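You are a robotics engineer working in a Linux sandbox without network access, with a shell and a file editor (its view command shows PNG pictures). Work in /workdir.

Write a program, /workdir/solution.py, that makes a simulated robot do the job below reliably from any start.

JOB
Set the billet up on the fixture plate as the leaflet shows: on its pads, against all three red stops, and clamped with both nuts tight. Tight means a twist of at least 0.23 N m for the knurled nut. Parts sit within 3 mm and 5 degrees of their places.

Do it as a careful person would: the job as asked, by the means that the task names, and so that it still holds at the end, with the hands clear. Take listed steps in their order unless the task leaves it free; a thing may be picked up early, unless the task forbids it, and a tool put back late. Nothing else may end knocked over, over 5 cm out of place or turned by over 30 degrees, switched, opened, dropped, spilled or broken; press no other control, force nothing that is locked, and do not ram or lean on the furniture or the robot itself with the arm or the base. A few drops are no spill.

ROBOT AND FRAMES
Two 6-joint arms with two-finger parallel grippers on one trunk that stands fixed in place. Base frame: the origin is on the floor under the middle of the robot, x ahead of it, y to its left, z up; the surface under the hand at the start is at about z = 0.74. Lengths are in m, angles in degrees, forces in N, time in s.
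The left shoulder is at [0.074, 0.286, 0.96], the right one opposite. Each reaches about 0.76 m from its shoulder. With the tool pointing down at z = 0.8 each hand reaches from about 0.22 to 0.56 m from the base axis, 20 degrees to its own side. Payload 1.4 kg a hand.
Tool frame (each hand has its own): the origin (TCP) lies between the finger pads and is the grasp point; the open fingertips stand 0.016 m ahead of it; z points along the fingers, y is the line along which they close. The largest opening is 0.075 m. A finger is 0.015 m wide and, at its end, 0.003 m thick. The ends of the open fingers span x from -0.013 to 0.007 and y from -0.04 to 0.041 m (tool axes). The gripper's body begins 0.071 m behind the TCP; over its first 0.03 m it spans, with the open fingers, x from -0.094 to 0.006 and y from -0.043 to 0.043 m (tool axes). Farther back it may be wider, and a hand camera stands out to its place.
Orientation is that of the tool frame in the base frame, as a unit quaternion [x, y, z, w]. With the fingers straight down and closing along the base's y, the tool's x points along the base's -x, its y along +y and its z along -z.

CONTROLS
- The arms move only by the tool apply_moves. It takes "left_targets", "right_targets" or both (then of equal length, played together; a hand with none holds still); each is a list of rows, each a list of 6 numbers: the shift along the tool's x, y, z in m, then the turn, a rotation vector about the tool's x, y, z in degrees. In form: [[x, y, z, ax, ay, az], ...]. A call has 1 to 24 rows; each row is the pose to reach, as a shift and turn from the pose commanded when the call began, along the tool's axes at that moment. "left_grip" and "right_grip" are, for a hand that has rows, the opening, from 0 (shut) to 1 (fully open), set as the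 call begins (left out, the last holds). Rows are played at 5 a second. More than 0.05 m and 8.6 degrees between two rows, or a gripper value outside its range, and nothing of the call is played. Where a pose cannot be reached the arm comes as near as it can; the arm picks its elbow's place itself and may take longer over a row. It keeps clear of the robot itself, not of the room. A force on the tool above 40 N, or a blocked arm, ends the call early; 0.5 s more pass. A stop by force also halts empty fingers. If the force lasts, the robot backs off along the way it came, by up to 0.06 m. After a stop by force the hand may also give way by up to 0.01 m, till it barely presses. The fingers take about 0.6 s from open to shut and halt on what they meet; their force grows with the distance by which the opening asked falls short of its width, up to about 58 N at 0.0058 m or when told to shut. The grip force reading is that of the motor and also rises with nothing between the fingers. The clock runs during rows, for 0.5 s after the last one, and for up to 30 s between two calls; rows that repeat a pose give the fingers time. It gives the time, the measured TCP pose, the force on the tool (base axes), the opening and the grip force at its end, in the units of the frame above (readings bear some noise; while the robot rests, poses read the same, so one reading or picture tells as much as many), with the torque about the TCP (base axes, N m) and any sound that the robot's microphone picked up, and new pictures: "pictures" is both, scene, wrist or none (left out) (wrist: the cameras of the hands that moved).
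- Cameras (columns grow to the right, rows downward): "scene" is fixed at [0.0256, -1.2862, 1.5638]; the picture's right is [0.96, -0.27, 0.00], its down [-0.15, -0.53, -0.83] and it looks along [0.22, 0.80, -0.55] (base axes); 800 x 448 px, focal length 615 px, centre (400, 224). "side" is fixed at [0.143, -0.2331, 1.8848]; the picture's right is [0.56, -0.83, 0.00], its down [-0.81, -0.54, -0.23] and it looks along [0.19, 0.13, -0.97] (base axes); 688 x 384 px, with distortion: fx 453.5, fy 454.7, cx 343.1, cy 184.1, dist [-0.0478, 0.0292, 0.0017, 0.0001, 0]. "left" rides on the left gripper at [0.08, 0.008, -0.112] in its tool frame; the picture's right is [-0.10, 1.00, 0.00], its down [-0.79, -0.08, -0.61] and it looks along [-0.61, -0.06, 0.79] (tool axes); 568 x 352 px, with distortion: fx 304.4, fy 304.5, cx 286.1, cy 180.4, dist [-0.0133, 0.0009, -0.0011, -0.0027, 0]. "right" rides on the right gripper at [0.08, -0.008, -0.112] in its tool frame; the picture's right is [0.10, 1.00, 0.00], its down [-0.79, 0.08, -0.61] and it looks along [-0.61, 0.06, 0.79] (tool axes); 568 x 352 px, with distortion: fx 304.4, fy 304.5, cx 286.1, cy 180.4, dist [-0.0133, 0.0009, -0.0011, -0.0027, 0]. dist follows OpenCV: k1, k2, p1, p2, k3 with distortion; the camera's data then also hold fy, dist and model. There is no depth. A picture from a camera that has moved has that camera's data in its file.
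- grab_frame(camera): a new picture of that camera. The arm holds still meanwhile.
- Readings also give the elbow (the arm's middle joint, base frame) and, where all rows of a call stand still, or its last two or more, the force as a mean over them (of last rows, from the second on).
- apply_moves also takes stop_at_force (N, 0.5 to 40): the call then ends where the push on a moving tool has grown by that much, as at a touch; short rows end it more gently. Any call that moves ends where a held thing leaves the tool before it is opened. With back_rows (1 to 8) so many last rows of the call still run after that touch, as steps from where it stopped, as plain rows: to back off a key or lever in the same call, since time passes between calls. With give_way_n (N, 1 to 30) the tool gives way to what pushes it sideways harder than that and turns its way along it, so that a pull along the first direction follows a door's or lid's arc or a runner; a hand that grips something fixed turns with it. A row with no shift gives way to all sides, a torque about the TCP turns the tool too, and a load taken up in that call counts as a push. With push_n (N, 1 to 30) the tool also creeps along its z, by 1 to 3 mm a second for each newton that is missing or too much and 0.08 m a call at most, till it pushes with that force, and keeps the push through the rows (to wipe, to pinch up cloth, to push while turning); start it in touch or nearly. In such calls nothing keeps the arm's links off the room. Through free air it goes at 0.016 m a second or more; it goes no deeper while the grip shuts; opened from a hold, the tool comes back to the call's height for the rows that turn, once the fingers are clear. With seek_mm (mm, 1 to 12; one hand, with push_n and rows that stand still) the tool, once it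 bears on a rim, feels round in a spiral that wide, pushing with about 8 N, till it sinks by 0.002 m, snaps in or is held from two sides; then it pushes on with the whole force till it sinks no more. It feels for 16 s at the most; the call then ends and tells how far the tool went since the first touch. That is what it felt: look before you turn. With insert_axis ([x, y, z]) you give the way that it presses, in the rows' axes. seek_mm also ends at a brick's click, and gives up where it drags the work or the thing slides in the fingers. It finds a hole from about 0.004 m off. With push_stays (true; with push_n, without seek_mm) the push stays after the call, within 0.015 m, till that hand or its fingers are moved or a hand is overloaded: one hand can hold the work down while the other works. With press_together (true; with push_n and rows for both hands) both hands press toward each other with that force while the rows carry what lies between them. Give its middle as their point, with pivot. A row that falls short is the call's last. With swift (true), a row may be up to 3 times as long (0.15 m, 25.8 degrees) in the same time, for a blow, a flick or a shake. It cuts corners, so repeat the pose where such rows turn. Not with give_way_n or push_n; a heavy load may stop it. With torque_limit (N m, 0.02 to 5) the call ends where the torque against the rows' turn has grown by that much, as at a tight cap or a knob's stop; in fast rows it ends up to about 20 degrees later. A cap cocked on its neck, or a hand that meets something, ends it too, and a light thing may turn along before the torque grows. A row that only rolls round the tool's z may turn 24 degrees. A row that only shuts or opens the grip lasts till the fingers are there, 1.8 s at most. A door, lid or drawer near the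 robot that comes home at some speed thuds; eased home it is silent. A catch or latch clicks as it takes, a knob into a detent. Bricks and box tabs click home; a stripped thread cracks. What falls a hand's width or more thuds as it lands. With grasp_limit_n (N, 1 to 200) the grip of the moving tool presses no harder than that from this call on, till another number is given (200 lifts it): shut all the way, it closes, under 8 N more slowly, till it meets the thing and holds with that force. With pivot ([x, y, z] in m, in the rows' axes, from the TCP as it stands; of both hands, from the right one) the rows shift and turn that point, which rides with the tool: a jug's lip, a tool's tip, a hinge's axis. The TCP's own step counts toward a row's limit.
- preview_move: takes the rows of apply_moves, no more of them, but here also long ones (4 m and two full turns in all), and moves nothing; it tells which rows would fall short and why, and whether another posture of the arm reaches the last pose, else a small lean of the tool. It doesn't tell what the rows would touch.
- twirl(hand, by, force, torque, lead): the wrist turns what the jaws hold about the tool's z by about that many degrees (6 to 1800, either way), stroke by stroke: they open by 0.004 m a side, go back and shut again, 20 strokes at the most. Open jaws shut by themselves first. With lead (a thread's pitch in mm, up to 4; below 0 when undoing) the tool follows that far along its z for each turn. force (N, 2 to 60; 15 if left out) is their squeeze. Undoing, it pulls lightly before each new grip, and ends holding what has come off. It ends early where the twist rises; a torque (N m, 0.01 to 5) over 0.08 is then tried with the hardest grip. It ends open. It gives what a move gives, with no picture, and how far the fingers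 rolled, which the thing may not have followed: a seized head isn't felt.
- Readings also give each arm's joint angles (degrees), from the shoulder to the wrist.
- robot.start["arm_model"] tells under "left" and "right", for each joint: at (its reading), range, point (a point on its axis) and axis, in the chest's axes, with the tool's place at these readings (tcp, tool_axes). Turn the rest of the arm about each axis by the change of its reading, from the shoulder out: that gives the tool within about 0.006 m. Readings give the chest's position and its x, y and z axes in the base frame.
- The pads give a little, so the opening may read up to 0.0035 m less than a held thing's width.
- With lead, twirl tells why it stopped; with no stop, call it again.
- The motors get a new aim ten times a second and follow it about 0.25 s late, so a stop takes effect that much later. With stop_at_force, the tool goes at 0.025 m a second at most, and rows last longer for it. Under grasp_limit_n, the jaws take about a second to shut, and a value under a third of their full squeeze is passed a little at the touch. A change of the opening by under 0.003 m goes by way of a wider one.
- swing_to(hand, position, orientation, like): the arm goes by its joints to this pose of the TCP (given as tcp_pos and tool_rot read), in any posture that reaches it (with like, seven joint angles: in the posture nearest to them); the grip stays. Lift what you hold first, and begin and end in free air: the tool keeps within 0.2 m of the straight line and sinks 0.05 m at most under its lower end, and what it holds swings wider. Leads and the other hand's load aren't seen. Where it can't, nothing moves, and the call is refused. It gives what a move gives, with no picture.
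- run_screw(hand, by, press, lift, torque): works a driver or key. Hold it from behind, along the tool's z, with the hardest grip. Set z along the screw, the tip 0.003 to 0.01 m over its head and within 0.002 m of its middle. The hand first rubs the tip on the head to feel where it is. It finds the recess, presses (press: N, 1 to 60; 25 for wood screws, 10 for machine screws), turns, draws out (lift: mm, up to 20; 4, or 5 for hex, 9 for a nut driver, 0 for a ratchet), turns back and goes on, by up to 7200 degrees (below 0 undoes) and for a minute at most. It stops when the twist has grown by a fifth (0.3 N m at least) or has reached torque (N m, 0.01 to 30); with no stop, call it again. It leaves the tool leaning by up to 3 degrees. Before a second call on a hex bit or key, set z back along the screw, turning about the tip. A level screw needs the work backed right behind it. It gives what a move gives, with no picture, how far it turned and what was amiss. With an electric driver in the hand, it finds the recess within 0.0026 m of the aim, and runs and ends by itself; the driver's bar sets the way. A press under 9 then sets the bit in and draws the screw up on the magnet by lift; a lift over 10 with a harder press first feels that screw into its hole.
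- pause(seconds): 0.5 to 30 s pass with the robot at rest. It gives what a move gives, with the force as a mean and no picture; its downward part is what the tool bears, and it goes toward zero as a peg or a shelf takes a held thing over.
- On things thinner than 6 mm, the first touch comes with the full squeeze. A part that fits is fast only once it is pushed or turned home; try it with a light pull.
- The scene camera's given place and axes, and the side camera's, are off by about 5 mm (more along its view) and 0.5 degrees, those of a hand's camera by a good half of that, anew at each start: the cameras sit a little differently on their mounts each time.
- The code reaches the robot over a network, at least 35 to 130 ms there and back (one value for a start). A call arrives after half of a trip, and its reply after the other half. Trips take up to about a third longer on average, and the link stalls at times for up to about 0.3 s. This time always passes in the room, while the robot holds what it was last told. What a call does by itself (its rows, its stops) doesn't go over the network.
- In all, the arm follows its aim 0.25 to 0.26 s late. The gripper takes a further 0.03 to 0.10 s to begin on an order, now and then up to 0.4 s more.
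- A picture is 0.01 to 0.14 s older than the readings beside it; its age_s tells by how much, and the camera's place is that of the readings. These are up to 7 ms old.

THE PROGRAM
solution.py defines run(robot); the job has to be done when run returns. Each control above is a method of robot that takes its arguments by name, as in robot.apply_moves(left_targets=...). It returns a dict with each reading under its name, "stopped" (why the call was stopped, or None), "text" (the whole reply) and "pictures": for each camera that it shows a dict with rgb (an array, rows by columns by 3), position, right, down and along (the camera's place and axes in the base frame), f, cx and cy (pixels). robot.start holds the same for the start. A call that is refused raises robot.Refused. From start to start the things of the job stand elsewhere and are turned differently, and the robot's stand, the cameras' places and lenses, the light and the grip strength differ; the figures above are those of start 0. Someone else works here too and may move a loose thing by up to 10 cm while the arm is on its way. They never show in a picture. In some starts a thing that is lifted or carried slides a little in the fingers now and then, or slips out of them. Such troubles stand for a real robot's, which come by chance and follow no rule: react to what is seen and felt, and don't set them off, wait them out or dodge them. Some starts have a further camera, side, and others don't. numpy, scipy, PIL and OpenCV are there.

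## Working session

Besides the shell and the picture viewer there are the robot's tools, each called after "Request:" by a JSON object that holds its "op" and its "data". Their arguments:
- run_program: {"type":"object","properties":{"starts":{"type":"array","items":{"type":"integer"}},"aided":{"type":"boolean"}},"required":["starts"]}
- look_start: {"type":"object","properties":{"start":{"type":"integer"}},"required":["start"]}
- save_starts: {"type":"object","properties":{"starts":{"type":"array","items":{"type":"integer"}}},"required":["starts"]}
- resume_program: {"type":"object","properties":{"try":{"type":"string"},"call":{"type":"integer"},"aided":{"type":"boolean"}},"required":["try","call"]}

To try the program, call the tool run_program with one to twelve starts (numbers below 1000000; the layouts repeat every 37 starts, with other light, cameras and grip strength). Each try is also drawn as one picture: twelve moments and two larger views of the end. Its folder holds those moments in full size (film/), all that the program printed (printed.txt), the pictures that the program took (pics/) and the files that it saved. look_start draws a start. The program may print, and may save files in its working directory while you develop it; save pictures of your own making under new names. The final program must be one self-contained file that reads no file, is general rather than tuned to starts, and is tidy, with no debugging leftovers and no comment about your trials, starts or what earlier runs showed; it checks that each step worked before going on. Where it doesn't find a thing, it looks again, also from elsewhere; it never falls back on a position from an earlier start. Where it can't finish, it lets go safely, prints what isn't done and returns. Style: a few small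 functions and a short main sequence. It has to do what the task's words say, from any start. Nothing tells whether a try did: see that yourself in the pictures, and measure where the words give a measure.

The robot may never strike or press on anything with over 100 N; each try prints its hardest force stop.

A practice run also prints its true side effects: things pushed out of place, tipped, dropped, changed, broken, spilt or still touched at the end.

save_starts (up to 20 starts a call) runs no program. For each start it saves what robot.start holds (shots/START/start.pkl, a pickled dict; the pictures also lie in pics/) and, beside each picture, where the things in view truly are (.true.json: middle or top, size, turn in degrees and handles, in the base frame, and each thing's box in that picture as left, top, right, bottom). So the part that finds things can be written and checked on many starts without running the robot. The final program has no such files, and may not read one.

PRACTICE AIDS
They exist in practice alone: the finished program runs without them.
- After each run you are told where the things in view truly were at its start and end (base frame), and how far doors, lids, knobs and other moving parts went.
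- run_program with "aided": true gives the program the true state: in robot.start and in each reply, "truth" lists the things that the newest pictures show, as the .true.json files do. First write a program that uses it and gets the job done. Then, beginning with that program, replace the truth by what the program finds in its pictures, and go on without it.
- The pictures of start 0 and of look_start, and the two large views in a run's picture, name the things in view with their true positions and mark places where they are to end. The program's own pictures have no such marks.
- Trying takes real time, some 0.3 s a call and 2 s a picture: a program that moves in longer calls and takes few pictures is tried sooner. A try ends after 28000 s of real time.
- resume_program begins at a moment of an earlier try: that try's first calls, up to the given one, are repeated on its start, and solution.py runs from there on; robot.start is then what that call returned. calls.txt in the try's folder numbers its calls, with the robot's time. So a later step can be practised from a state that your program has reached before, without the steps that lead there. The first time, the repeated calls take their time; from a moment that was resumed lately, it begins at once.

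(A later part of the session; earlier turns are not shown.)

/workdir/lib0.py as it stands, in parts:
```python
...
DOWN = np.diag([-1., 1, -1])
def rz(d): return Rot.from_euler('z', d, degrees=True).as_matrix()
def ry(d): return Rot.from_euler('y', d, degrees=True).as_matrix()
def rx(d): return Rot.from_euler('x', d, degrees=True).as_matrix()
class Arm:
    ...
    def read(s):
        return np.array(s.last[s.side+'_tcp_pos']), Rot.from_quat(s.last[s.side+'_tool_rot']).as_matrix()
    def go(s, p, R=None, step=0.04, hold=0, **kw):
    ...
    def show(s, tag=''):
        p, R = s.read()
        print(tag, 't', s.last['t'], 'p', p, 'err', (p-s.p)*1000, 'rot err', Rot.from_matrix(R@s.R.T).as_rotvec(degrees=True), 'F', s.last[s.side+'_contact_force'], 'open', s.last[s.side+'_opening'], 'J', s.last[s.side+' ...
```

View /workdir/tmp/a.png

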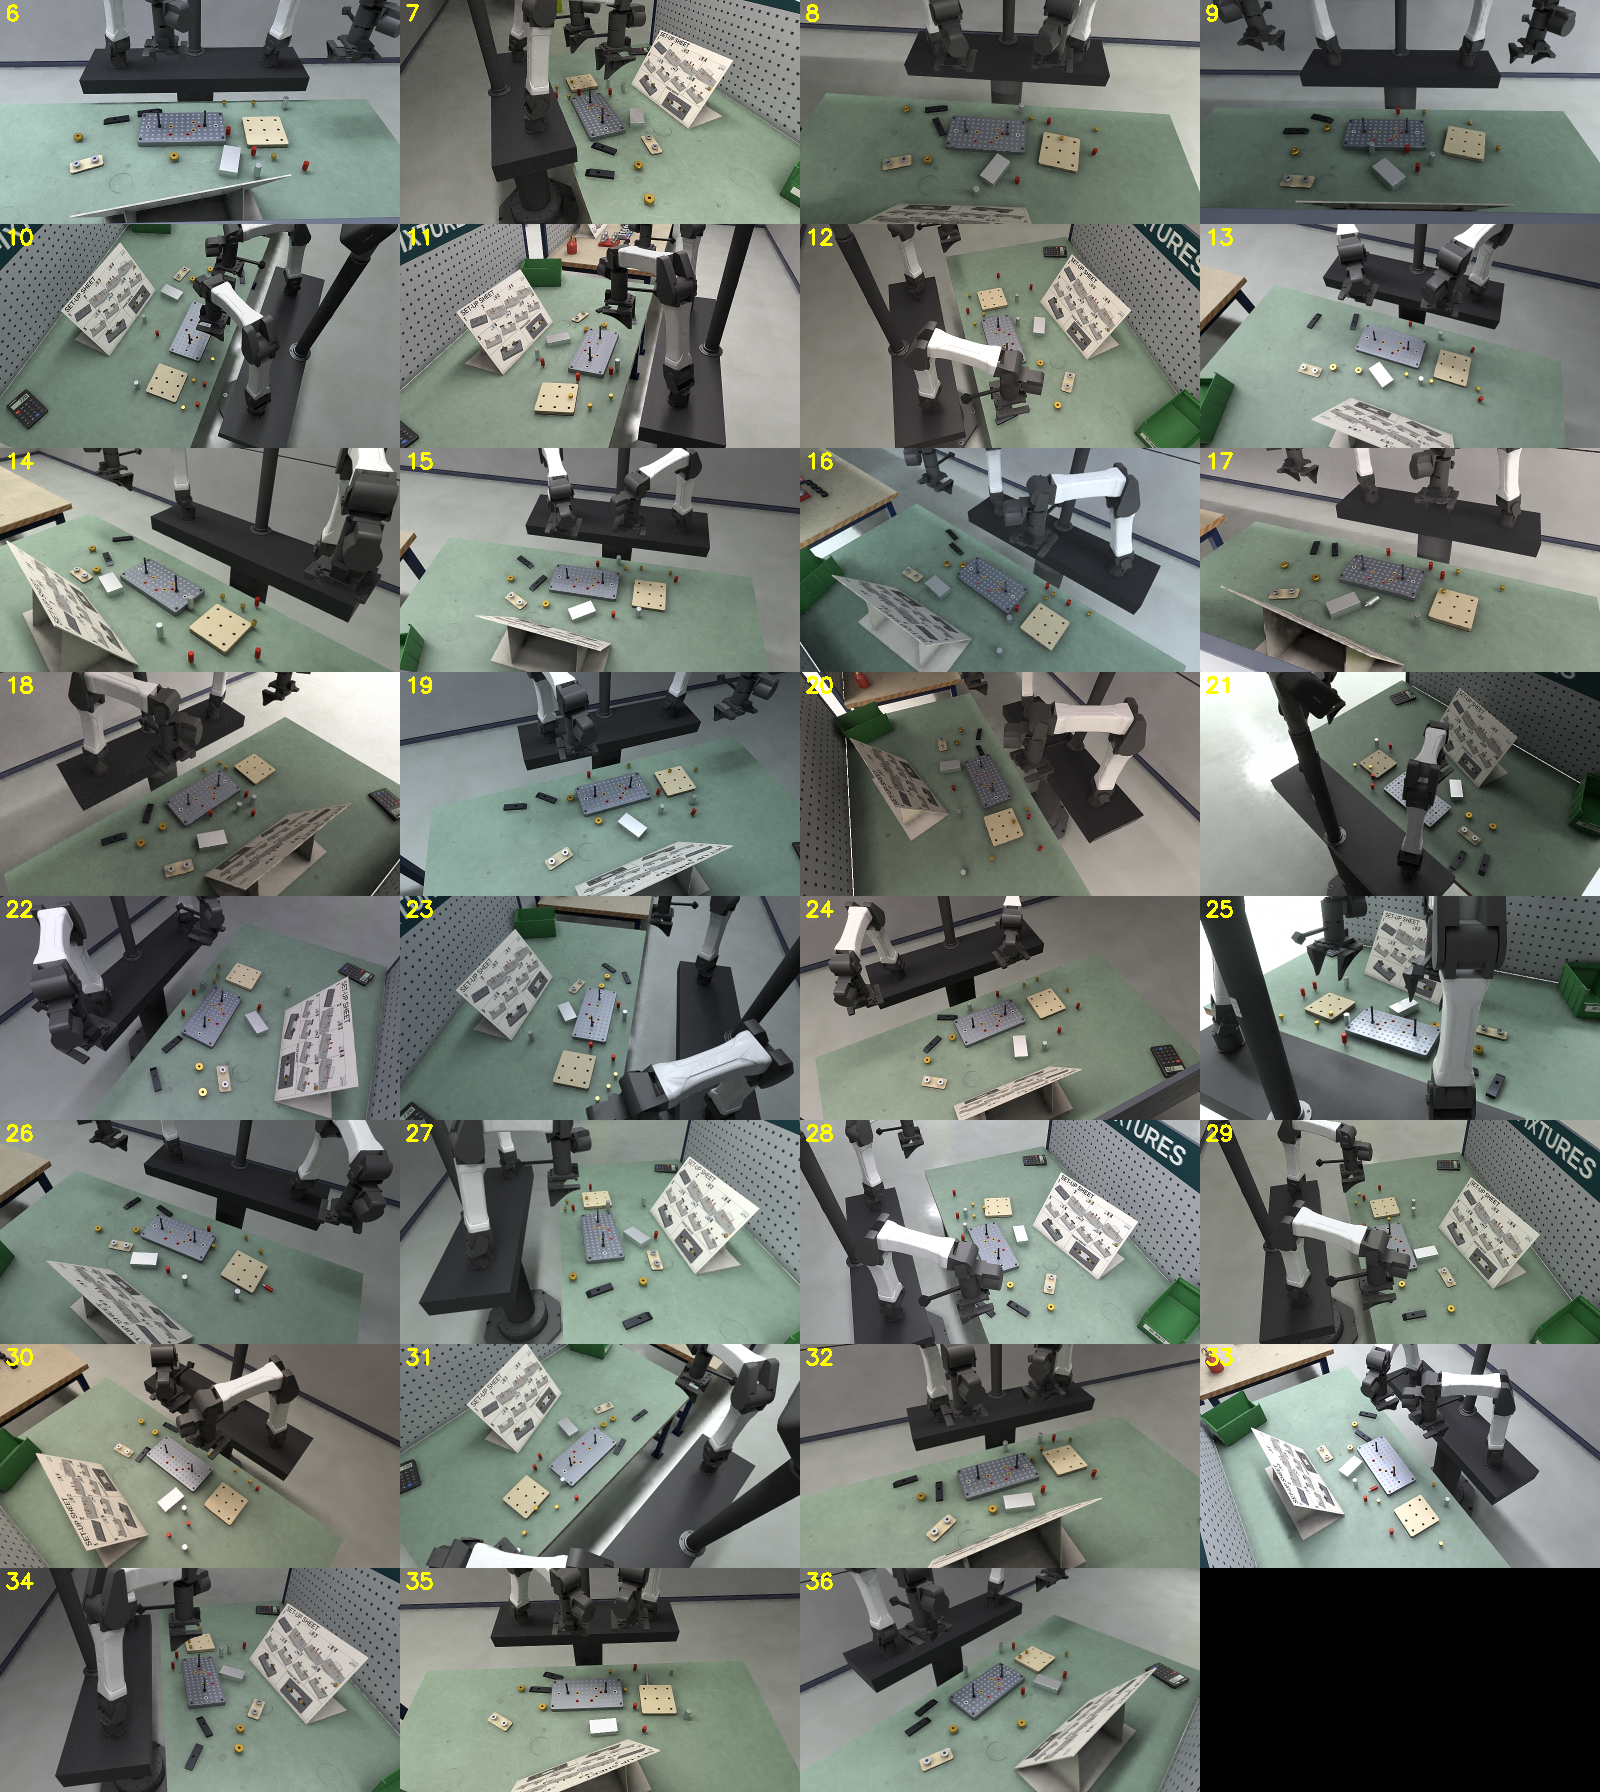

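```bash
cd /workdir; cat >> lib0.py <<'EOF'
LOG=[]
def log(tag, r, **kw):
    d={k:v for k,v in r.items()}
    d['tag']=tag; d.update(kw); LOG.append(d)
def dump():
    pickle.dump(LOG, open('log.pkl','wb'))
EOF
cat lib0.py > solution.py; cat >> solution.py <<'EOF'
def run(robot):
    R = Arm(robot, 'right')
    L = Arm(robot, 'left')
    log('start', robot.start)
    rng = np.random.default_rng(1)
    L.go([0.3,0.35,1.0]); R.go([0.3,-0.35,1.0])
    T={t['name']:t for t in robot.start['truth']}
    cx, cy = {0:(0.35,-0.13),1:(0.36,-0.11),2:(0.44,-0.07),4:(0.36,0.02)}.get(0)
    for A,sg in ((R,-1),(L,1)):
        for i in range(22):
            yaw = rng.uniform(-70,70) - sg*25
            pitch = rng.uniform(-25,30)
            z = rng.uniform(0.89,0.97)
            Rm = rz(yaw) @ ry(-pitch) @ rx(rng.uniform(-10,10)) @ DOWN
            aim = np.array([cx+rng.uniform(-.03,.03), cy+sg*0.03+rng.uniform(-.05,.05), 0.76])
            look = Rm @ np.array([-0.35,0,0.93])
            camz = z - (Rm@np.array([-0.08,0,0.112]))[2]
            cam = aim - look*(camz-0.76)/-look[2]
            p = cam + Rm@np.array([-0.08,0,0.112])
            if np.hypot(p[0]-.06,p[1]-sg*.3) > 0.47+0.003*pitch or p[0]<0.24: continue
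            r = A.go(p, Rm, pictures='wrist', hold=2)
            log(A.side, r, cmd=(p,Rm))
            A.show()
            if np.linalg.norm(A.read()[0]-p)>0.02: print(r['text']); A.p,A.R=A.read()
        A.go([0.3,sg*0.35,1.0],DOWN)
    dump()
EOF
```

```text
(no output)
```

Request:
{"op": "run_program", "data": {"starts": [0,37,74], "aided": true}}

```text
start 0: the program ran to its end; ended at 83 s after 34 calls; force stops 0; side effects: none; picture: runs/006_start0/film.png
truly, at the start (base frame, m): rest pad middle [0.367, 0.264, 0.748], turned -175.0 degrees; rest pad middle [0.333, 0.157, 0.761], turned -91.0 degrees; rest pad middle [0.302, 0.048, 0.753], turned 120.0 degrees; stop pin middle [0.263, 0.144, 0.762], turned -88.0 degrees; stop pin middle [0.542, 0.089, 0.762], turned 56.0 degrees; stop pin middle [0.62, 0.221, 0.762], turned -27.0 degrees; heel pillar middle [0.483, -0.028, 0.769], turned -129.0 degrees; heel pillar middle [0.214, -0.019, 0.769], turned 44.0 degrees; flat billet middle [0.558, -0.233, 0.755], turned 1.0 degrees; strap clamp middle [0.324, -0.417, 0.746], turned -114.0 degrees; clamp washer middle [0.507, -0.435, 0.76], turned -89.0 degrees; strap clamp middle [0.309, -0.578, 0.746], turned 39.0 degrees; clamp washer middle [0.508, -0.491, 0.76], turned -89.0 degrees; knurled nut middle [0.504, -0.339, 0.75], turned -50.0 degrees; knurled nut middle [0.46, -0.578, 0.75], turned 76.0 degrees; locator rack middle [0.383, 0.156, 0.75], turned -91.0 degrees
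truly, at the end (base frame, m): rest pad middle [0.367, 0.264, 0.748], turned -175.0 degrees; rest pad middle [0.333, 0.157, 0.761], turned -91.0 degrees; rest pad middle [0.302, 0.048, 0.753], turned 120.0 degrees; stop pin middle [0.263, 0.144, 0.762], turned -88.0 degrees; stop pin middle [0.542, 0.089, 0.762], turned 56.0 degrees; stop pin middle [0.62, 0.221, 0.762], turned -27.0 degrees; heel pillar middle [0.483, -0.028, 0.769], turned -129.0 degrees; heel pillar middle [0.214, -0.019, 0.769], turned 44.0 degrees; flat billet middle [0.558, -0.233, 0.755], turned 1.0 degrees; strap clamp middle [0.324, -0.417, 0.746], turned -114.0 degrees; clamp washer middle [0.507, -0.435, 0.76], turned -89.0 degrees; strap clamp middle [0.309, -0.578, 0.746], turned 39.0 degrees; clamp washer middle [0.508, -0.491, 0.76], turned -89.0 degrees; knurled nut middle [0.504, -0.339, 0.75], turned -50.0 degrees; knurled nut middle [0.46, -0.578, 0.75], turned 76.0 degrees; locator rack middle [0.383, 0.156, 0.75], turned -91.0 degrees
9065 113.0955  11.2093] rot err [-3.1019  3.4086 -9.5381] F [-3.1, 4.7, -2.7] open 0.075 J [54.5, 35.0, 0.0, 61.2, 87.8, 103.3, 87.2] None
t: 58.7
left_tcp_pos: [0.2895, -0.0306, 0.9645]
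left_tool_rot: [-0.275, 0.954, 0.07, 0.098]
left_contact_force: [-3.1, 4.7, -2.7]
left_ft_torque: [-0.01, -0.01, -0.01]
left_opening: 0.075
left_grip_force: 0.0
left_joint angles: [54.5, 35.0, 0.0, 61.2, 87.8, 103.3, 87.2]
left_elbow: [0.159, 0.1598, 1.1759]
left hand out of reach, approached as far as the arm can: row 11 (row 11: joint 4 at its end (1 is at the shoulder); short by 0.038 m and 3.0 degrees)
right_tcp_pos: [0.3042, -0.3526, 0.9922]
right_tool_rot: [-0.016, 1.0, 0.004, 0.006]
right_contact_force: [0.6, -1.0, -0.3]
right_ft_torque: [0.01, -0.04, 0.01]
right_opening: 0.075
right_grip_force: 0.1
right_joint angles: [-10.4, 3.9, 0.0, 97.6, 77.9, 89.5, -12.2]
right_elbow: [0.0979, -0.3071, 1.2228]
left joints allow a turn about the tool's z of: [0.0, -30.0]
chest position: [0.0001, -0.0001, 0.9601]
chest axes: [[1.0, 0.0, 0.0], [0.0, 1.0, 0.0], [0.0, 0.0, 1.0]]
 t 61.1 p [ 0.274  -0.1155  0.913 ] err [ 0.5566  2.1497 -0.6005] rot err [ 0.2016 -0.1611  0.5248] F [-0.6, 3.0, -0.1] open 0.075 J [65.1, 44.5, 0.0, 57.3, 68.0, 106.3, 40.8] None
 t 63.5 p [ 0.324  -0.052   0.9079] err [ 0.4531 -1.7308 -0.652 ] rot err [ 0.0986 -0.4845  0.0431] F [0.2, -1.4, 0.3] open 0.075 J [57.2, 56.4, 0.0, 38.7, 86.7, 97.8, -11.4] None
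 t 66.1 p [ 0.2751 -0.0341  0.9287] err [ 1.5578  0.2395 -3.022 ] rot err [ 0.569   0.3035 -0.2444] F [1.0, -1.9, -0.2] open 0.075 J [55.7, 24.4, 0.0, 85.7, 58.8, 97.2, 46.8] None
 t 68.7 p [0.3022 0.0505 0.949 ] err [ 0.1409 -0.6574 -1.6645] rot err [0.4449 0.1009 0.3274] F [0.4, -1.1, 0.5] open 0.075 J [41.8, 2.5, 0.0, 110.7, 41.2, 75.8, -22.3] None
 t 70.6 p [ 0.3055 -0.0597  0.8926] err [1.9269 1.1904 0.4812] rot err [-0.2782 -0.2425  0.0224] F [-0.9, 1.3, -0.2] open 0.075 J [55.5, 31.7, 0.0, 83.4, 47.8, 92.2, 10.7] None
 t 73.4 p [ 0.2843 -0.1467  0.9369] err [ 0.6632  2.0522 -1.2459] rot err [-0.4693 -0.2576 -0.1206] F [-0.3, 3.6, -0.5] open 0.075 J [63.5, 55.5, 0.0, 31.6, 87.7, 105.2, 87.8] None
 t 77.2 p [0.3171 0.0518 0.9313] err [ 0.1734  0.0246 -1.9009] rot err [ 0.2236 -0.291   0.4656] F [0.3, -0.9, 0.1] open 0.075 J [41.9, 4.6, 0.0, 112.5, 38.0, 76.2, -37.9] None
 t 79.6 p [ 0.2845 -0.106   0.9024] err [ 1.971   1.5531 -0.1077] rot err [-0.2291 -0.3576 -0.0157] F [-1.2, 2.6, -0.9] open 0.075 J [60.0, 42.2, 0.0, 63.6, 61.3, 93.5, 24.5] None

start 37: the program ran to its end; ended at 79 s after 34 calls; force stops 0; side effects: none; picture: runs/006_start37/film.png
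truly, at the start (base frame, m): rest pad middle [0.367, 0.264, 0.748], turned -175.0 degrees; rest pad middle [0.333, 0.157, 0.761], turned -91.0 degrees; rest pad middle [0.302, 0.048, 0.753], turned 120.0 degrees; stop pin middle [0.263, 0.144, 0.762], turned -88.0 degrees; stop pin middle [0.542, 0.089, 0.762], turned 56.0 degrees; stop pin middle [0.62, 0.221, 0.762], turned -27.0 degrees; heel pillar middle [0.483, -0.028, 0.769], turned -129.0 degrees; heel pillar middle [0.214, -0.019, 0.769], turned 44.0 degrees; flat billet middle [0.558, -0.233, 0.755], turned 1.0 degrees; strap clamp middle [0.324, -0.417, 0.746], turned -114.0 degrees; clamp washer middle [0.507, -0.435, 0.76], turned -89.0 degrees; strap clamp middle [0.309, -0.578, 0.746], turned 39.0 degrees; clamp washer middle [0.508, -0.491, 0.76], turned -89.0 degrees; knurled nut middle [0.504, -0.339, 0.75], turned -50.0 degrees; knurled nut middle [0.46, -0.578, 0.75], turned 76.0 degrees; locator rack middle [0.383, 0.156, 0.75], turned -91.0 degrees
truly, at the end (base frame, m): rest pad middle [0.367, 0.264, 0.748], turned -175.0 degrees; rest pad middle [0.333, 0.157, 0.761], turned -91.0 degrees; rest pad middle [0.302, 0.048, 0.753], turned 120.0 degrees; stop pin middle [0.263, 0.144, 0.762], turned -88.0 degrees; stop pin middle [0.542, 0.089, 0.762], turned 56.0 degrees; stop pin middle [0.62, 0.221, 0.762], turned -27.0 degrees; heel pillar middle [0.483, -0.028, 0.769], turned -129.0 degrees; heel pillar middle [0.214, -0.019, 0.769], turned 44.0 degrees; flat billet middle [0.558, -0.233, 0.755], turned 1.0 degrees; strap clamp middle [0.324, -0.417, 0.746], turned -114.0 degrees; clamp washer middle [0.507, -0.435, 0.76], turned -89.0 degrees; strap clamp middle [0.309, -0.578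, 0.746], turned 39.0 degrees; clamp washer middle [0.508, -0.491, 0.76], turned -89.0 degrees; knurled nut middle [0.504, -0.339, 0.75], turned -50.0 degrees; knurled nut middle [0.46, -0.578, 0.75], turned 76.0 degrees; locator rack middle [0.383, 0.156, 0.75], turned -91.0 degrees
15.7955  11.3093] rot err [ -3.0143   3.3617 -10.0142] F [-2.6, 1.7, -1.4] open 0.0751 J [54.3, 34.4, 0.0, 62.1, 87.3, 103.4, 86.5] None
t: 55.7
left_tcp_pos: [0.2902, -0.0279, 0.9646]
left_tool_rot: [-0.271, 0.955, 0.07, 0.099]
left_contact_force: [-2.6, 1.7, -1.4]
left_ft_torque: [-0.04, -0.01, -0.01]
left_opening: 0.0751
left_grip_force: 0.0
left_joint angles: [54.3, 34.4, 0.0, 62.1, 87.3, 103.4, 86.5]
left_elbow: [0.159, 0.1629, 1.1781]
left hand out of reach, approached as far as the arm can: row 11 (row 11: joint 4 at its end (1 is at the shoulder); short by 0.038 m and 4.0 degrees)
right_tcp_pos: [0.3046, -0.3537, 0.9946]
right_tool_rot: [-0.015, 1.0, 0.003, 0.003]
right_contact_force: [0.5, 0.4, 0.2]
right_ft_torque: [-0.01, -0.01, 0.02]
right_opening: 0.0751
right_grip_force: 0.1
right_joint angles: [-10.5, 4.4, 0.0, 96.6, 78.6, 89.6, -12.3]
right_elbow: [0.1001, -0.3071, 1.2231]
left joints allow a turn about the tool's z of: [0.0, -30.0]
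chest position: [0.0, -0.0001, 0.96]
chest axes: [[1.0, 0.0, 0.0], [0.0, 1.0, 0.0], [0.0, 0.0, 1.0]]
 t 58.1 p [ 0.2746 -0.1168  0.9129] err [ 1.1566  0.8497 -0.7005] rot err [ 0.3668 -0.211   0.8949] F [-0.4, 1.5, -0.5] open 0.0751 J [65.1, 45.3, 0.0, 56.0, 68.9, 106.4, 41.2] None
 t 60.5 p [ 0.3227 -0.052   0.9085] err [-0.8469 -1.7308 -0.052 ] rot err [ 0.2002 -0.3308  0.7238] F [-0.2, 0.6, -0.4] open 0.0751 J [57.2, 56.8, 0.0, 37.9, 87.4, 97.7, -10.7] None
 t 63.0 p [ 0.274  -0.036   0.9281] err [ 0.4578 -1.6605 -3.622 ] rot err [0.3915 0.3347 0.3103] F [-0.2, 2.0, -1.1] open 0.0751 J [55.9, 24.6, 0.0, 85.4, 58.9, 97.3, 47.5] None
 t 65.6 p [0.3019 0.049  0.949 ] err [-0.1591 -2.1574 -1.6645] rot err [0.5054 0.1395 0.7499] F [0.3, -0.5, 0.6] open 0.0751 J [42.1, 2.7, 0.0, 110.5, 41.2, 76.2, -21.5] None
 t 67.4 p [ 0.3035 -0.0613  0.8921] err [-0.0731 -0.4096 -0.0188] rot err [0.1177 0.1221 0.1091] F [0.2, 0.2, -0.3] open 0.0751 J [55.8, 32.3, 0.0, 82.5, 48.6, 92.4, 11.3] None
 t 69.8 p [ 0.2854 -0.1465  0.9367] err [ 1.7632  2.2522 -1.4459] rot err [-0.2292 -0.4707 -2.3153] F [2.1, -2.7, 0.8] open 0.0751 J [63.4, 55.4, 0.0, 31.8, 87.0, 105.2, 85.4] None
 t 73.6 p [0.3261 0.0509 0.9295] err [ 9.1734 -0.8754 -3.7009] rot err [ 0.0964 -0.5732 -1.6452] F [-0.1, -1.3, -0.6] open 0.0751 J [40.7, 6.2, 0.0, 111.0, 38.3, 75.0, -40.9] None
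 t 76.0 p [ 0.2858 -0.1041  0.9005] err [ 3.271   3.4531 -2.0077] rot err [ 0.1464 -0.2246 -2.039 ] F [-1.5, 2.6, -1.0] open 0.0751 J [59.8, 42.4, 0.0, 63.7, 61.3, 93.1, 22.3] None

start 74: the program ran to its end; ended at 80 s after 34 calls; force stops 0; side effects: none; picture: runs/006_start74/film.png
truly, at the start (base frame, m): rest pad middle [0.367, 0.264, 0.748], turned -175.0 degrees; rest pad middle [0.333, 0.157, 0.761], turned -91.0 degrees; rest pad middle [0.302, 0.048, 0.753], turned 120.0 degrees; stop pin middle [0.263, 0.144, 0.762], turned -88.0 degrees; stop pin middle [0.542, 0.089, 0.762], turned 56.0 degrees; stop pin middle [0.62, 0.221, 0.762], turned -27.0 degrees; heel pillar middle [0.483, -0.028, 0.769], turned -129.0 degrees; heel pillar middle [0.214, -0.019, 0.769], turned 44.0 degrees; flat billet middle [0.558, -0.233, 0.755], turned 1.0 degrees; strap clamp middle [0.324, -0.417, 0.746], turned -114.0 degrees; clamp washer middle [0.507, -0.435, 0.76], turned -89.0 degrees; strap clamp middle [0.309, -0.578, 0.746], turned 39.0 degrees; clamp washer middle [0.508, -0.491, 0.76], turned -89.0 degrees; knurled nut middle [0.504, -0.339, 0.75], turned -50.0 degrees; knurled nut middle [0.46, -0.578, 0.75], turned 76.0 degrees; locator rack middle [0.383, 0.156, 0.75], turned -91.0 degrees
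truly, at the end (base frame, m): rest pad middle [0.367, 0.264, 0.748], turned -175.0 degrees; rest pad middle [0.333, 0.157, 0.761], turned -91.0 degrees; rest pad middle [0.302, 0.048, 0.753], turned 120.0 degrees; stop pin middle [0.263, 0.144, 0.762], turned -88.0 degrees; stop pin middle [0.542, 0.089, 0.762], turned 56.0 degrees; stop pin middle [0.62, 0.221, 0.762], turned -27.0 degrees; heel pillar middle [0.483, -0.028, 0.769], turned -129.0 degrees; heel pillar middle [0.214, -0.019, 0.769], turned 44.0 degrees; flat billet middle [0.558, -0.233, 0.755], turned 1.0 degrees; strap clamp middle [0.324, -0.417, 0.746], turned -114.0 degrees; clamp washer middle [0.507, -0.435, 0.76], turned -89.0 degrees; strap clamp middle [0.309, -0.578, 0.746], turned 39.0 degrees; clamp washer middle [0.508, -0.491, 0.76], turned -89.0 degrees; knurled nut middle [0.504, -0.339, 0.75], turned -50.0 degrees; knurled nut middle [0.46, -0.578, 0.75], turned 76.0 degrees; locator rack middle [0.383, 0.156, 0.75], turned -91.0 degrees
 err [  3.7065 113.3955   9.0093] rot err [-2.9276  3.3665 -9.7501] F [-2.7, 4.8, -1.7] open 0.075 J [54.4, 35.2, 0.0, 61.3, 87.4, 103.4, 86.8] None
t: 56.7
left_tcp_pos: [0.2913, -0.0303, 0.9623]
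left_tool_rot: [-0.273, 0.954, 0.071, 0.099]
left_contact_force: [-2.7, 4.8, -1.7]
left_ft_torque: [0.0, 0.01, -0.03]
left_opening: 0.075
left_grip_force: 0.2
left_joint angles: [54.4, 35.2, 0.0, 61.3, 87.4, 103.4, 86.8]
left_elbow: [0.1601, 0.1603, 1.176]
left hand out of reach, approached as far as the arm can: row 11 (row 11: joint 4 at its end (1 is at the shoulder); short by 0.038 m and 4.0 degrees)
right_tcp_pos: [0.3068, -0.3537, 0.9942]
right_tool_rot: [-0.01, 1.0, 0.002, 0.006]
right_contact_force: [-0.4, -0.3, 0.0]
right_ft_torque: [-0.04, -0.04, 0.01]
right_opening: 0.075
right_grip_force: 0.0
right_joint angles: [-10.4, 4.5, 0.0, 96.5, 78.3, 89.7, -11.7]
right_elbow: [0.1003, -0.3071, 1.223]
left joints allow a turn about the tool's z of: [0.0, -30.0]
chest position: [0.0001, -0.0001, 0.9601]
chest axes: [[1.0, 0.0, 0.0], [0.0, 1.0, 0.0], [0.0, 0.0, 1.0]]
 t 59.1 p [ 0.2725 -0.1141  0.9149] err [-0.9434  3.5497  1.2995] rot err [0.4524 0.1413 0.8107] F [0.1, 1.2, -0.5] open 0.075 J [65.1, 44.5, 0.0, 56.8, 69.0, 106.2, 41.2] None
 t 61.4 p [ 0.3231 -0.0484  0.9069] err [-0.4469  1.8692 -1.652 ] rot err [ 0.422  -0.0132  0.0808] F [0.1, -1.3, 0.0] open 0.075 J [57.0, 55.7, 0.0, 40.4, 86.2, 97.6, -11.6] None
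 t 64.0 p [ 0.274  -0.0334  0.9301] err [ 0.4578  0.9395 -1.622 ] rot err [0.5306 0.3175 0.0961] F [0.6, -1.5, -0.1] open 0.075 J [55.7, 24.2, 0.0, 85.7, 59.1, 97.2, 47.2] None
 t 66.6 p [0.3018 0.0496 0.9512] err [-0.2591 -1.5574  0.5355] rot err [0.6911 0.0698 0.3549] F [0.6, -2.3, -0.1] open 0.075 J [42.0, 2.6, 0.0, 110.0, 41.9, 76.1, -22.1] None
 t 68.4 p [ 0.3026 -0.0617  0.8947] err [-0.9731 -0.8096  2.5812] rot err [0.2075 0.0866 0.2292] F [-0.8, 2.6, 0.4] open 0.075 J [55.9, 32.1, 0.0, 82.1, 49.2, 92.4, 11.4] None
 t 70.7 p [ 0.2835 -0.1437  0.9378] err [-0.1368  5.0522 -0.3459] rot err [-0.2082 -0.0988 -1.374 ] F [-1.7, 5.6, -2.6] open 0.075 J [63.4, 54.0, 0.0, 34.1, 86.5, 105.0, 86.3] None
 t 74.5 p [0.3225 0.0545 0.93  ] err [ 5.5734  2.7246 -3.2009] rot err [ 0.147  -0.3109 -0.958 ] F [1.1, -0.9, 1.0] open 0.075 J [40.6, 5.2, 0.0, 112.1, 38.2, 75.0, -40.3] None
 t 76.9 p [ 0.2835 -0.1062  0.8996] err [ 0.971   1.3531 -2.9077] rot err [-0.0759 -0.0121 -1.5997] F [-1.9, 3.2, -0.9] open 0.075 J [60.1, 42.5, 0.0, 63.7, 61.1, 92.9, 23.0] None
```

```bash
cd /workdir; ls runs runs/*37; cut -c1-200 runs/*start37/printed.txt | head -40
```

```text
runs:
002_start1
004_start0
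005_start0
006_start0
006_start37
006_start74

runs/006_start37:
calls.txt
film
film.png
log.pkl
pics
printed.txt
solution.py
 t 3.9 p [ 0.2575 -0.2396  0.9022] err [ 0.2487 -0.3224  0.6672] rot err [-0.1525  0.2753 -0.2825] F [1.0, -0.9, 0.3] open 0.0751 J [6.9, -25.8, 0.0, 143.5, 39.5, 72.8, -18.1] None
 t 6.3 p [ 0.3307 -0.1673  0.9329] err [-0.585  -1.1079 -1.0675] rot err [ 0.2582  0.1773 -0.1864] F [-1.4, -1.5, 0.3] open 0.0751 J [35.8, 11.2, 0.0, 103.9, 61.4, 98.8, -35.4] None
 t 9.0 p [ 0.249  -0.1684  0.9139] err [ 0.2904  0.1157 -0.3556] rot err [-0.0572  0.1818 -0.0935] F [0.7, 0.7, 0.4] open 0.0751 J [36.9, -13.0, 0.0, 130.6, 48.1, 101.3, 34.5] None
 t 11.0 p [ 0.3536 -0.0996  0.9498] err [-1.6098 -0.8606 -0.2292] rot err [-0.016  -0.7548  0.299 ] F [-3.0, -1.1, -0.7] open 0.0751 J [27.7, 35.7, 0.0, 67.1, 87.3, 86.2, 43.2] None
 t 14.8 p [ 0.315  -0.1928  0.9328] err [ 0.5549  0.4068 -0.4981] rot err [-0.2075  0.2842 -0.1654] F [1.7, 0.0, -0.1] open 0.0751 J [24.0, -3.3, 0.0, 117.6, 55.6, 78.5, -63.9] None
 t 16.9 p [ 0.371  -0.137   0.9372] err [-19.4252 -16.4768  -2.6792] rot err [ 5.5042 -6.694  13.6657] F [-2.1, -0.4, -0.4] open 0.0751 J [27.5, 39.5, 0.0, 64.1, 87.7, 86.1, -13.5] None
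t: 16.9
left_tcp_pos: [0.3006, 0.3505, 0.9991]
left_tool_rot: [-0.001, 1.0, 0.003, -0.002]
left_contact_force: [1.0, 0.8, 0.5]
left_ft_torque: [-0.05, -0.02, 0.0]
left_opening: 0.0751
left_grip_force: 0.1
left_joint angles: [-9.8, 3.9, 0.0, 96.2, 80.0, 90.5, -9.7]
left_elbow: [0.0969, 0.306, 1.2229]
right_tcp_pos: [0.371, -0.137, 0.9372]
right_tool_rot: [-0.345, 0.933, 0.021, -0.101]
right_contact_force: [-2.1, -0.4, -0.4]
right_ft_torque: [0.03, -0.03, 0.0]
right_opening: 0.0751
right_grip_force: 0.1
right_joint angles: [27.5, 39.5, 0.0, 64.1, 87.7, 86.1, -13.5]
right_elbow: [0.227, -0.213, 1.1641]
right hand out of reach, approached as far as the arm can: row 8 (row 8: joint 4 at its end (1 is at the shoulder); short by 0.013 m and 8.0 degrees)
right joints allow a turn about the tool's z of: [130.0, -100.0]
chest position: [0.0, -0.0001, 0.96]
chest axes: [[1.0, 0.0, 0.0], [0.0, 1.0, 0.0], [0.0, 0.0, 1.0]]
 t 20.1 p [ 0.3473 -0.081   0.9243] err [ 1.9759 -0.8039 -2.4469] rot err [-0.1114  0.4636 -0.1935] F [0.0, -0.4, -1.0] open 0.0751 J [33.5, 30.5, 0.0, 78.6, 78.6, 96.2, 73.9] None
 t 22.7 p [ 0.3537 -0.1314  0.9532] err [ 1.5126  2.9142 -3.9905] rot err [-0.4953 -1.2284 -4.2934] F [-0.3, -0.8, -0.8] open 0.0751 J [30.9, 34.9, 0.0, 67.6, 87.4, 91.5, -2.6] None
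 t 23.6 p [ 0.3564 -0.1407  0.9517] err [-41.1091  56.7254  -6.7182] rot err [ -5.7362 -10.9107  46.9312] F [3.9, 1.3, 2.4] open 0.0751 J [27.8, 34.9, 0.0, 68.1, 87.5, 89.3, 0.7] None
t: 23.6
left_tcp_pos: [0.3005, 0.3503, 0.9991]
left_tool_rot: [-0.001, 1.0, 0.003, -0.002]
left_contact_force: [0.7, 0.3, 0.0]
left_ft_torque: [0.01, -0.02, 0.02]
left_opening: 0.0751
left_grip_force: 0.2
left_joint angles: [-9.8, 3.9, 0.0, 96.3, 80.0, 90.5, -9.7]
left_elbow: [0.0969, 0.306, 1.2229]
right_tcp_pos: [0.3564, -0.1407, 0.9517]
```

```bash
cd /workdir; cat > dev.py <<'EOF'
import numpy as np, cv2, pickle, glob, json
from scipy.spatial.transform import Rotation as Rot
np.set_printoptions(precision=4, suppress=True, linewidth=200)
def load(p): return pickle.load(open(p,'rb'))
def Kd(pic): return np.array([[pic['f'],0,pic['cx']],[0,pic.get('fy',pic['f']),pic['cy']],[0,0,1.]]), np.array(pic.get('dist',np.zeros(5)),float)
def campose(pic):
    R=np.array([pic['right'],pic['down'],pic['along']]).T
    u,_,v=np.linalg.svd(R)
    return np.array(pic['position']),u@v
def proj(pic,P,pose=None):
    p,R=pose or campose(pic)
    K,d=Kd(pic)
    return cv2.projectPoints((np.asarray(P,float).reshape(-1,3)-p)@R,np.zeros(3),np.zeros(3),K,d)[0].reshape(-1,2)
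def bird(pic,z,xs,ys,pose=None):
    X,Y=np.meshgrid(xs,ys,indexing='ij')
    uv=proj(pic,np.c_[X.ravel(),Y.ravel(),np.full(X.size,z)],pose).reshape(*X.shape,2).astype(np.float32)
    return cv2.remap(pic['rgb'],uv[...,0],uv[...,1],cv2.INTER_CUBIC)
def sheet(ims,cols,name='tmp/a.png',scale=1):
    ims=[cv2.resize(i,None,fx=scale,fy=scale,interpolation=cv2.INTER_CUBIC if scale>1 else cv2.INTER_AREA) if scale!=1 else i for i in ims]
    h=max(i.shape[0] for i in ims); w=max(i.shape[1] for i in ims)
    ims=[np.dstack([i]*3) if i.ndim==2 else i for i in ims]
    ims=[np.pad(i,((0,h-i.shape[0]),(0,w-i.shape[1]),(0,0))) for i in ims]
    ims+=[ims[0]*0]*(-len(ims)%cols)
    cv2.imwrite(name,np.vstack([np.hstack(ims[i:i+cols]) for i in range(0,len(ims),cols)])[:,:,::-1])
EOF
python3 -c "
from dev import *
L=load('runs/006_start0/log.pkl')
ims=[bird(r['pictures'][r['tag']],0.76,np.arange(.47,.23,-.0005),np.arange(.07,-.33,-.0005)) for r in [L[1],L[2],L[20],L[22]]]
sheet(ims,2)
"
```

```text
(no output)
```

View /workdir/tmp/a.png

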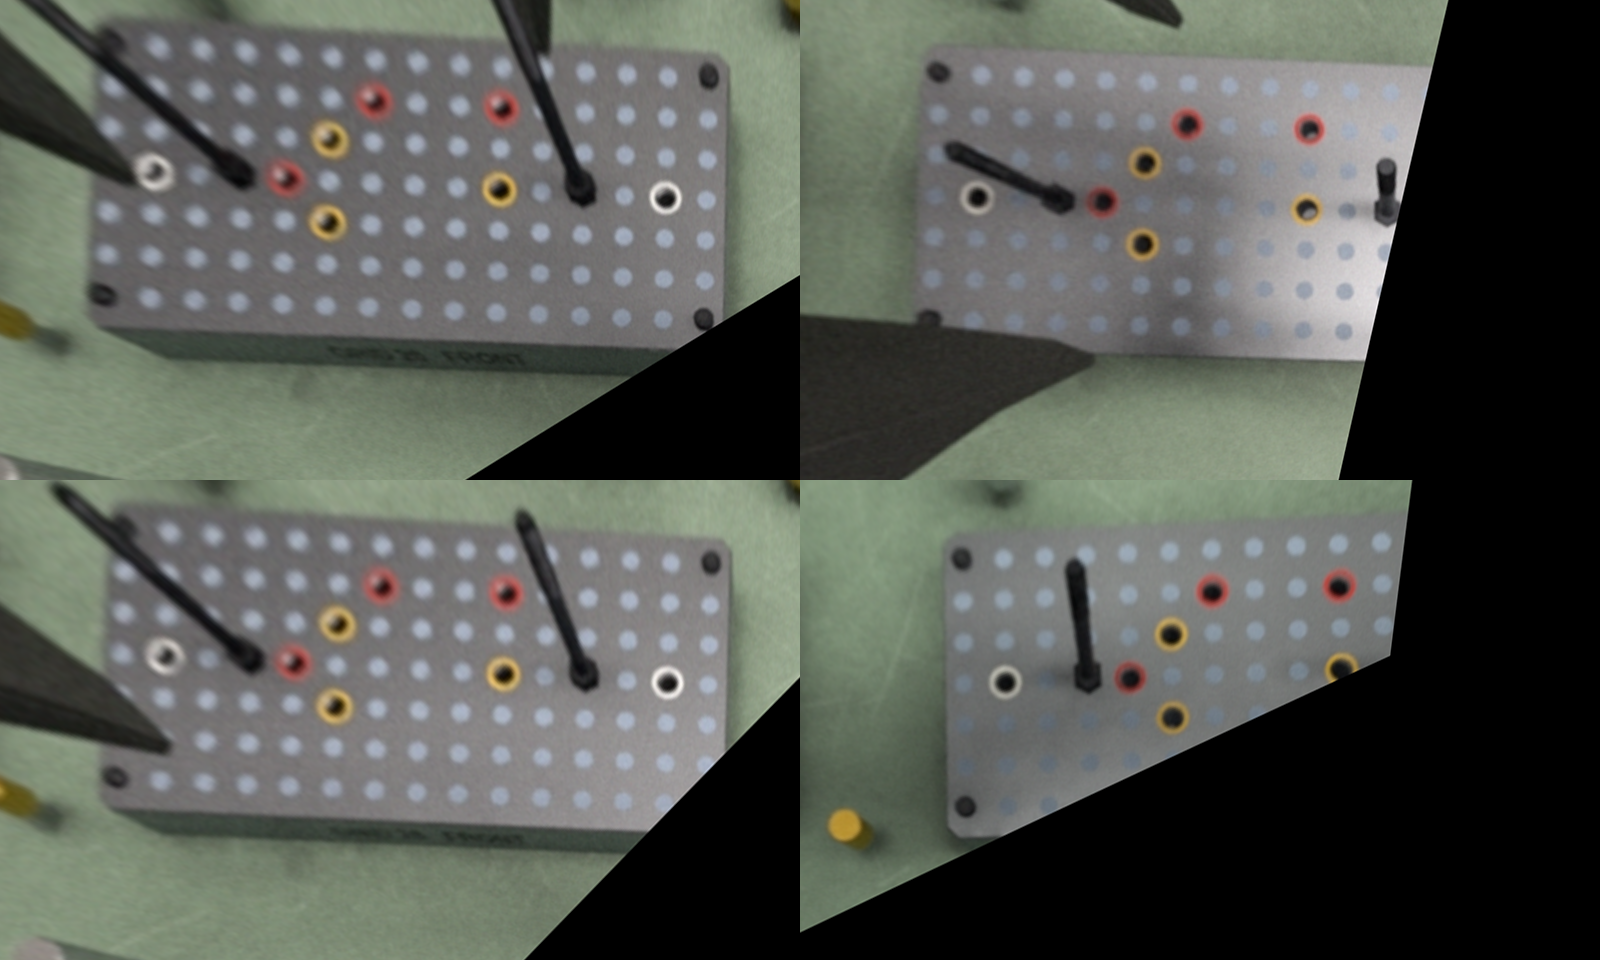

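```bash
cd /workdir; cat > plate0.py <<'EOF'
from dev import *
PADS=[(.02,.04),(-.02,.04),(0,-.04)]; STOPS=[(0,.06),(.04,.02),(.04,-.04)]; HEELS=[(0,.12),(0,-.12)]; STUDS=[(0,.08),(0,-.08)]
CORN=[(a,b) for a in (-.06,.06) for b in (-.14,.14)]
DOTS=np.array([(round(i*.02,2),round(j*.02,2)) for i in range(-3,4) for j in range(-7,8) if (round(i*.02,2),round(j*.02,2)) not in PADS+STOPS+HEELS+STUDS+CORN])
def blue(rgb):
    f=np.log(rgb.astype(np.float32)+12)
    return f[...,2]-f[...,0]
def warp(pic,img,pose,xs,ys,z=0):
    X,Y=np.meshgrid(xs,ys,indexing='ij')
    uv=proj(pic,np.c_[X.ravel(),Y.ravel(),np.full(X.size,z)],pose).reshape(*X.shape,2).astype(np.float32)
    return cv2.remap(img,uv[...,0],uv[...,1],cv2.INTER_LINEAR,borderValue=np.nan)
def rz(d): return Rot.from_euler('z', d, degrees=True).as_matrix()
def coarse(pic,pose):
    xs,ys=np.arange(.15,.65,.002),np.arange(-.4,.3,.002)
    b=np.nan_to_num(warp(pic,blue(pic['rgb']),pose,xs,ys,.76))
    b=np.clip(cv2.GaussianBlur(b,(0,0),1.5)-cv2.GaussianBlur(b,(0,0),5),-.3,.1)
    best=(-1,)
    for a in range(-36,37,3):
        t=np.zeros((121,181),np.float32)
        for pts,v,r in ((DOTS,.15,2),(PADS+STOPS,-1,4)):
            for p in np.array(pts)@rz(a)[:2,:2].T:
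                cv2.circle(t,(int(round(p[1]/.002+90)),int(round(p[0]/.002+60))),r,v,-1)
        t=cv2.GaussianBlur(t,(0,0),1.5)-cv2.GaussianBlur(t,(0,0),5)
        m=cv2.filter2D(b,-1,t)
        i,j=np.unravel_index(m.argmax(),m.shape)
        best=max(best,(m[i,j],a,xs[i],ys[j]))
    return best
KER=None
def fine(pic,pose,rad=(7,4,2.5),dbg=False):
    K,d=Kd(pic); b0=blue(pic['rgb'])
    xs,ys=np.arange(-.08,.0801,.0005),np.arange(-.16,.1601,.0005)
    r=np.hypot(*np.mgrid[-16:17,-16:17])/2
    inn=np.clip(4.75-r,0,.5)*2; out=(r>5)&(r<8)
    ker=(inn/inn.sum()-out/out.sum()).astype(np.float32); sup=(r<8).astype(np.float32)
    for R_ in rad:
        b=warp(pic,b0,pose,xs,ys)
        bad=cv2.filter2D(np.isnan(b).astype(np.float32),-1,sup)>.5
        b=np.nan_to_num(b); bs=cv2.GaussianBlur(b,(0,0),1.5)
        m=cv2.filter2D(b,-1,ker)
        mean=cv2.filter2D(bs,-1,sup/sup.sum()); sd=np.sqrt(np.maximum(cv2.filter2D(bs*bs,-1,sup/sup.sum())-mean**2,1e-6))
        P,U,Q=[],[],[]
        n=int(R_*2)
        for x,y in DOTS:
            i,j=int(round((x+.08)/.0005)),int(round((y+.16)/.0005))
            w=m[i-n:i+n+1,j-n:j+n+1]; a,c=np.unravel_index(w.argmax(),w.shape)
            if min(a,c)==0 or max(a,c)==2*n: continue
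            i,j=i+a-n,j+c-n
            q=m[i,j]/sd[i,j]
            if bad[i,j] or m[i,j]<.04 or q<1.6: continue
            di=.5*(m[i-1,j]-m[i+1,j])/(m[i-1,j]-2*m[i,j]+m[i+1,j]); dj=.5*(m[i,j-1]-m[i,j+1])/(m[i,j-1]-2*m[i,j]+m[i,j+1])
            P.append((x,y,0)); U.append((-.08+(i+di)*.0005,-.16+(j+dj)*.0005,0)); Q.append(q)
        if len(P)<8: return None
        P=np.array(P); uv=proj(pic,U,pose)
        from scipy.optimize import least_squares
        f=lambda v:(pose[0]+v[:3],Rot.from_rotvec(v[3:]).as_matrix()@pose[1])
        s=least_squares(lambda v:(proj(pic,P,f(v))-uv).ravel(),np.zeros(6),loss='soft_l1',f_scale=.3,x_scale=[1,1,1,5,5,5])
        pose=f(s.x); e=np.linalg.norm(s.fun.reshape(-1,2),axis=1)
    return pose,P[e<1],uv[e<1],np.median(e),len(P)
if __name__=='__main__':
  for st in (0,37,74):
    L=load(f'runs/006_start{st}/log.pkl'); out=[]
    for r in L[1:]:
        pic=r['pictures'][r['tag']]; p,R=campose(pic)
        sc,a,x,y=coarse(pic,(p,R))
        pose=(rz(-a)@(p-[x,y,.76]),rz(-a)@R)
        res=fine(pic,pose,(8,7,4,2.5))
        if res:
            out.append((r['tag'],r[r['tag']+'_joint angles'],r[r['tag']+'_tcp_pos'],r[r['tag']+'_tool_rot'],(p,R),res[0],res[1],res[2],pic['f'],res[3]))
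        if st==0: print(r['tag'],round(sc,1),a,round(x,3),round(y,3),res and (len(res[1]),res[4],round(res[3],2),Rot.from_matrix(res[0][1]@R.T).as_rotvec(degrees=True).round(2), round(res[0][0][2]+.76-p[2],4)))
    pickle.dump(out,open(f'tmp/cal{st}.pkl','wb')); print(st,len(out),np.mean([o[-1] for o in out]))
EOF
time python3 plate0.py
```

```text
right 44.9 -3 0.378 -0.136 (76, 76, np.float64(0.15), array([-1.78, -0.43,  1.05]), np.float64(-0.0034))
right 39.0 -3 0.366 -0.142 (69, 69, np.float64(0.12), array([-1.81, -0.34,  1.65]), np.float64(-0.0008))
right 48.3 -3 0.372 -0.14 (84, 87, np.float64(0.14), array([-2.29, -0.43,  1.47]), np.float64(-0.0051))
right 32.5 -3 0.368 -0.144 (84, 86, np.float64(0.1), array([-1.45, -0.44,  2.18]), np.float64(-0.0063))
right 40.0 -3 0.368 -0.142 (57, 58, np.float64(0.1), array([-1.63, -0.63,  1.72]), np.float64(-0.0007))
right 32.2 -3 0.364 -0.144 (67, 67, np.float64(0.1), array([-1.2 , -0.67,  2.17]), np.float64(-0.004))
right 39.5 -3 0.368 -0.144 (80, 80, np.float64(0.12), array([-1.6 , -0.15,  1.81]), np.float64(-0.0073))
right 32.5 -3 0.366 -0.144 (73, 73, np.float64(0.1), array([-1.34, -0.64,  2.1 ]), np.float64(-0.0041))
right 32.6 -3 0.366 -0.144 (73, 73, np.float64(0.12), array([-1.32, -0.7 ,  2.11]), np.float64(-0.0042))
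right 34.5 -3 0.366 -0.144 (77, 77, np.float64(0.1), array([-1.35, -0.51,  2.16]), np.float64(-0.0039))
right 48.9 -3 0.374 -0.14 (86, 86, np.float64(0.12), array([-2.07, -0.36,  1.55]), np.float64(-0.0061))
right 36.5 -3 0.364 -0.142 (56, 56, np.float64(0.08), array([-1.88, -0.53,  1.65]), np.float64(-0.0011))
right 45.2 -3 0.374 -0.14 (80, 80, np.float64(0.13), array([-1.06, -0.28,  1.62]), np.float64(-0.0018))
right 32.4 -3 0.364 -0.146 (79, 79, np.float64(0.1), array([-1.38, -0.36,  1.87]), np.float64(-0.0032))
right 35.6 -3 0.366 -0.146 (74, 74, np.float64(0.08), array([-1.51, -0.43,  2.15]), np.float64(-0.0035))
right 45.2 -3 0.374 -0.142 (77, 79, np.float64(0.09), array([-2.02, -0.05,  1.86]), np.float64(-0.0063))
right 45.1 -3 0.372 -0.142 (82, 83, np.float64(0.13), array([-1.38, -0.24,  1.83]), np.float64(-0.0006))
right 29.0 -3 0.364 -0.144 (53, 54, np.float64(0.1), array([-1.75, -0.44,  1.86]), np.float64(-0.0014))
right 31.3 -3 0.364 -0.144 (64, 65, np.float64(0.1), array([-1.3 , -0.4 ,  2.18]), np.float64(-0.0036))
right 47.4 -3 0.376 -0.14 (80, 82, np.float64(0.13), array([-1.86, -0.44,  1.51]), np.float64(-0.0024))
right 32.1 -3 0.37 -0.144 (81, 83, np.float64(0.08), array([-1.24, -0.39,  2.21]), np.float64(-0.0057))
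left 36.5 3 0.374 -0.156 (44, 44, np.float64(0.08), array([ 1.9 , -0.73, -1.07]), np.float64(-0.0146))
left 42.4 3 0.374 -0.158 (79, 79, np.float64(0.09), array([ 2.34, -1.18, -0.6 ]), np.float64(-0.0141))
left 35.5 0 0.374 -0.16 (84, 84, np.float64(0.11), array([ 1.83, -0.96, -1.13]), np.float64(-0.0112))
left 41.5 0 0.376 -0.162 (83, 84, np.float64(0.11), array([ 2.31, -0.9 , -0.69]), np.float64(-0.0128))
left 33.4 0 0.376 -0.172 (66, 66, np.float64(0.13), array([ 1.94, -0.99, -0.45]), np.float64(-0.0074))
left 38.2 0 0.376 -0.164 (72, 74, np.float64(0.12), array([ 2.15, -1.09, -0.55]), np.float64(-0.0108))
left 44.0 3 0.37 -0.156 (79, 82, np.float64(0.11), array([ 2.33, -0.9 , -0.73]), np.float64(-0.017))
left 31.3 0 0.376 -0.174 (62, 62, np.float64(0.11), array([ 1.89, -0.96, -0.49]), np.float64(-0.0077))
left 41.0 3 0.374 -0.16 (78, 81, np.float64(0.11), array([ 2.21, -1.15, -0.62]), np.float64(-0.0127))
0 30 0.10865575050833749
37 30 0.11688805666725383
74 28 0.1168646599105289
real	1m14.058s
user	1m35.284s
sys	0m13.332s
```

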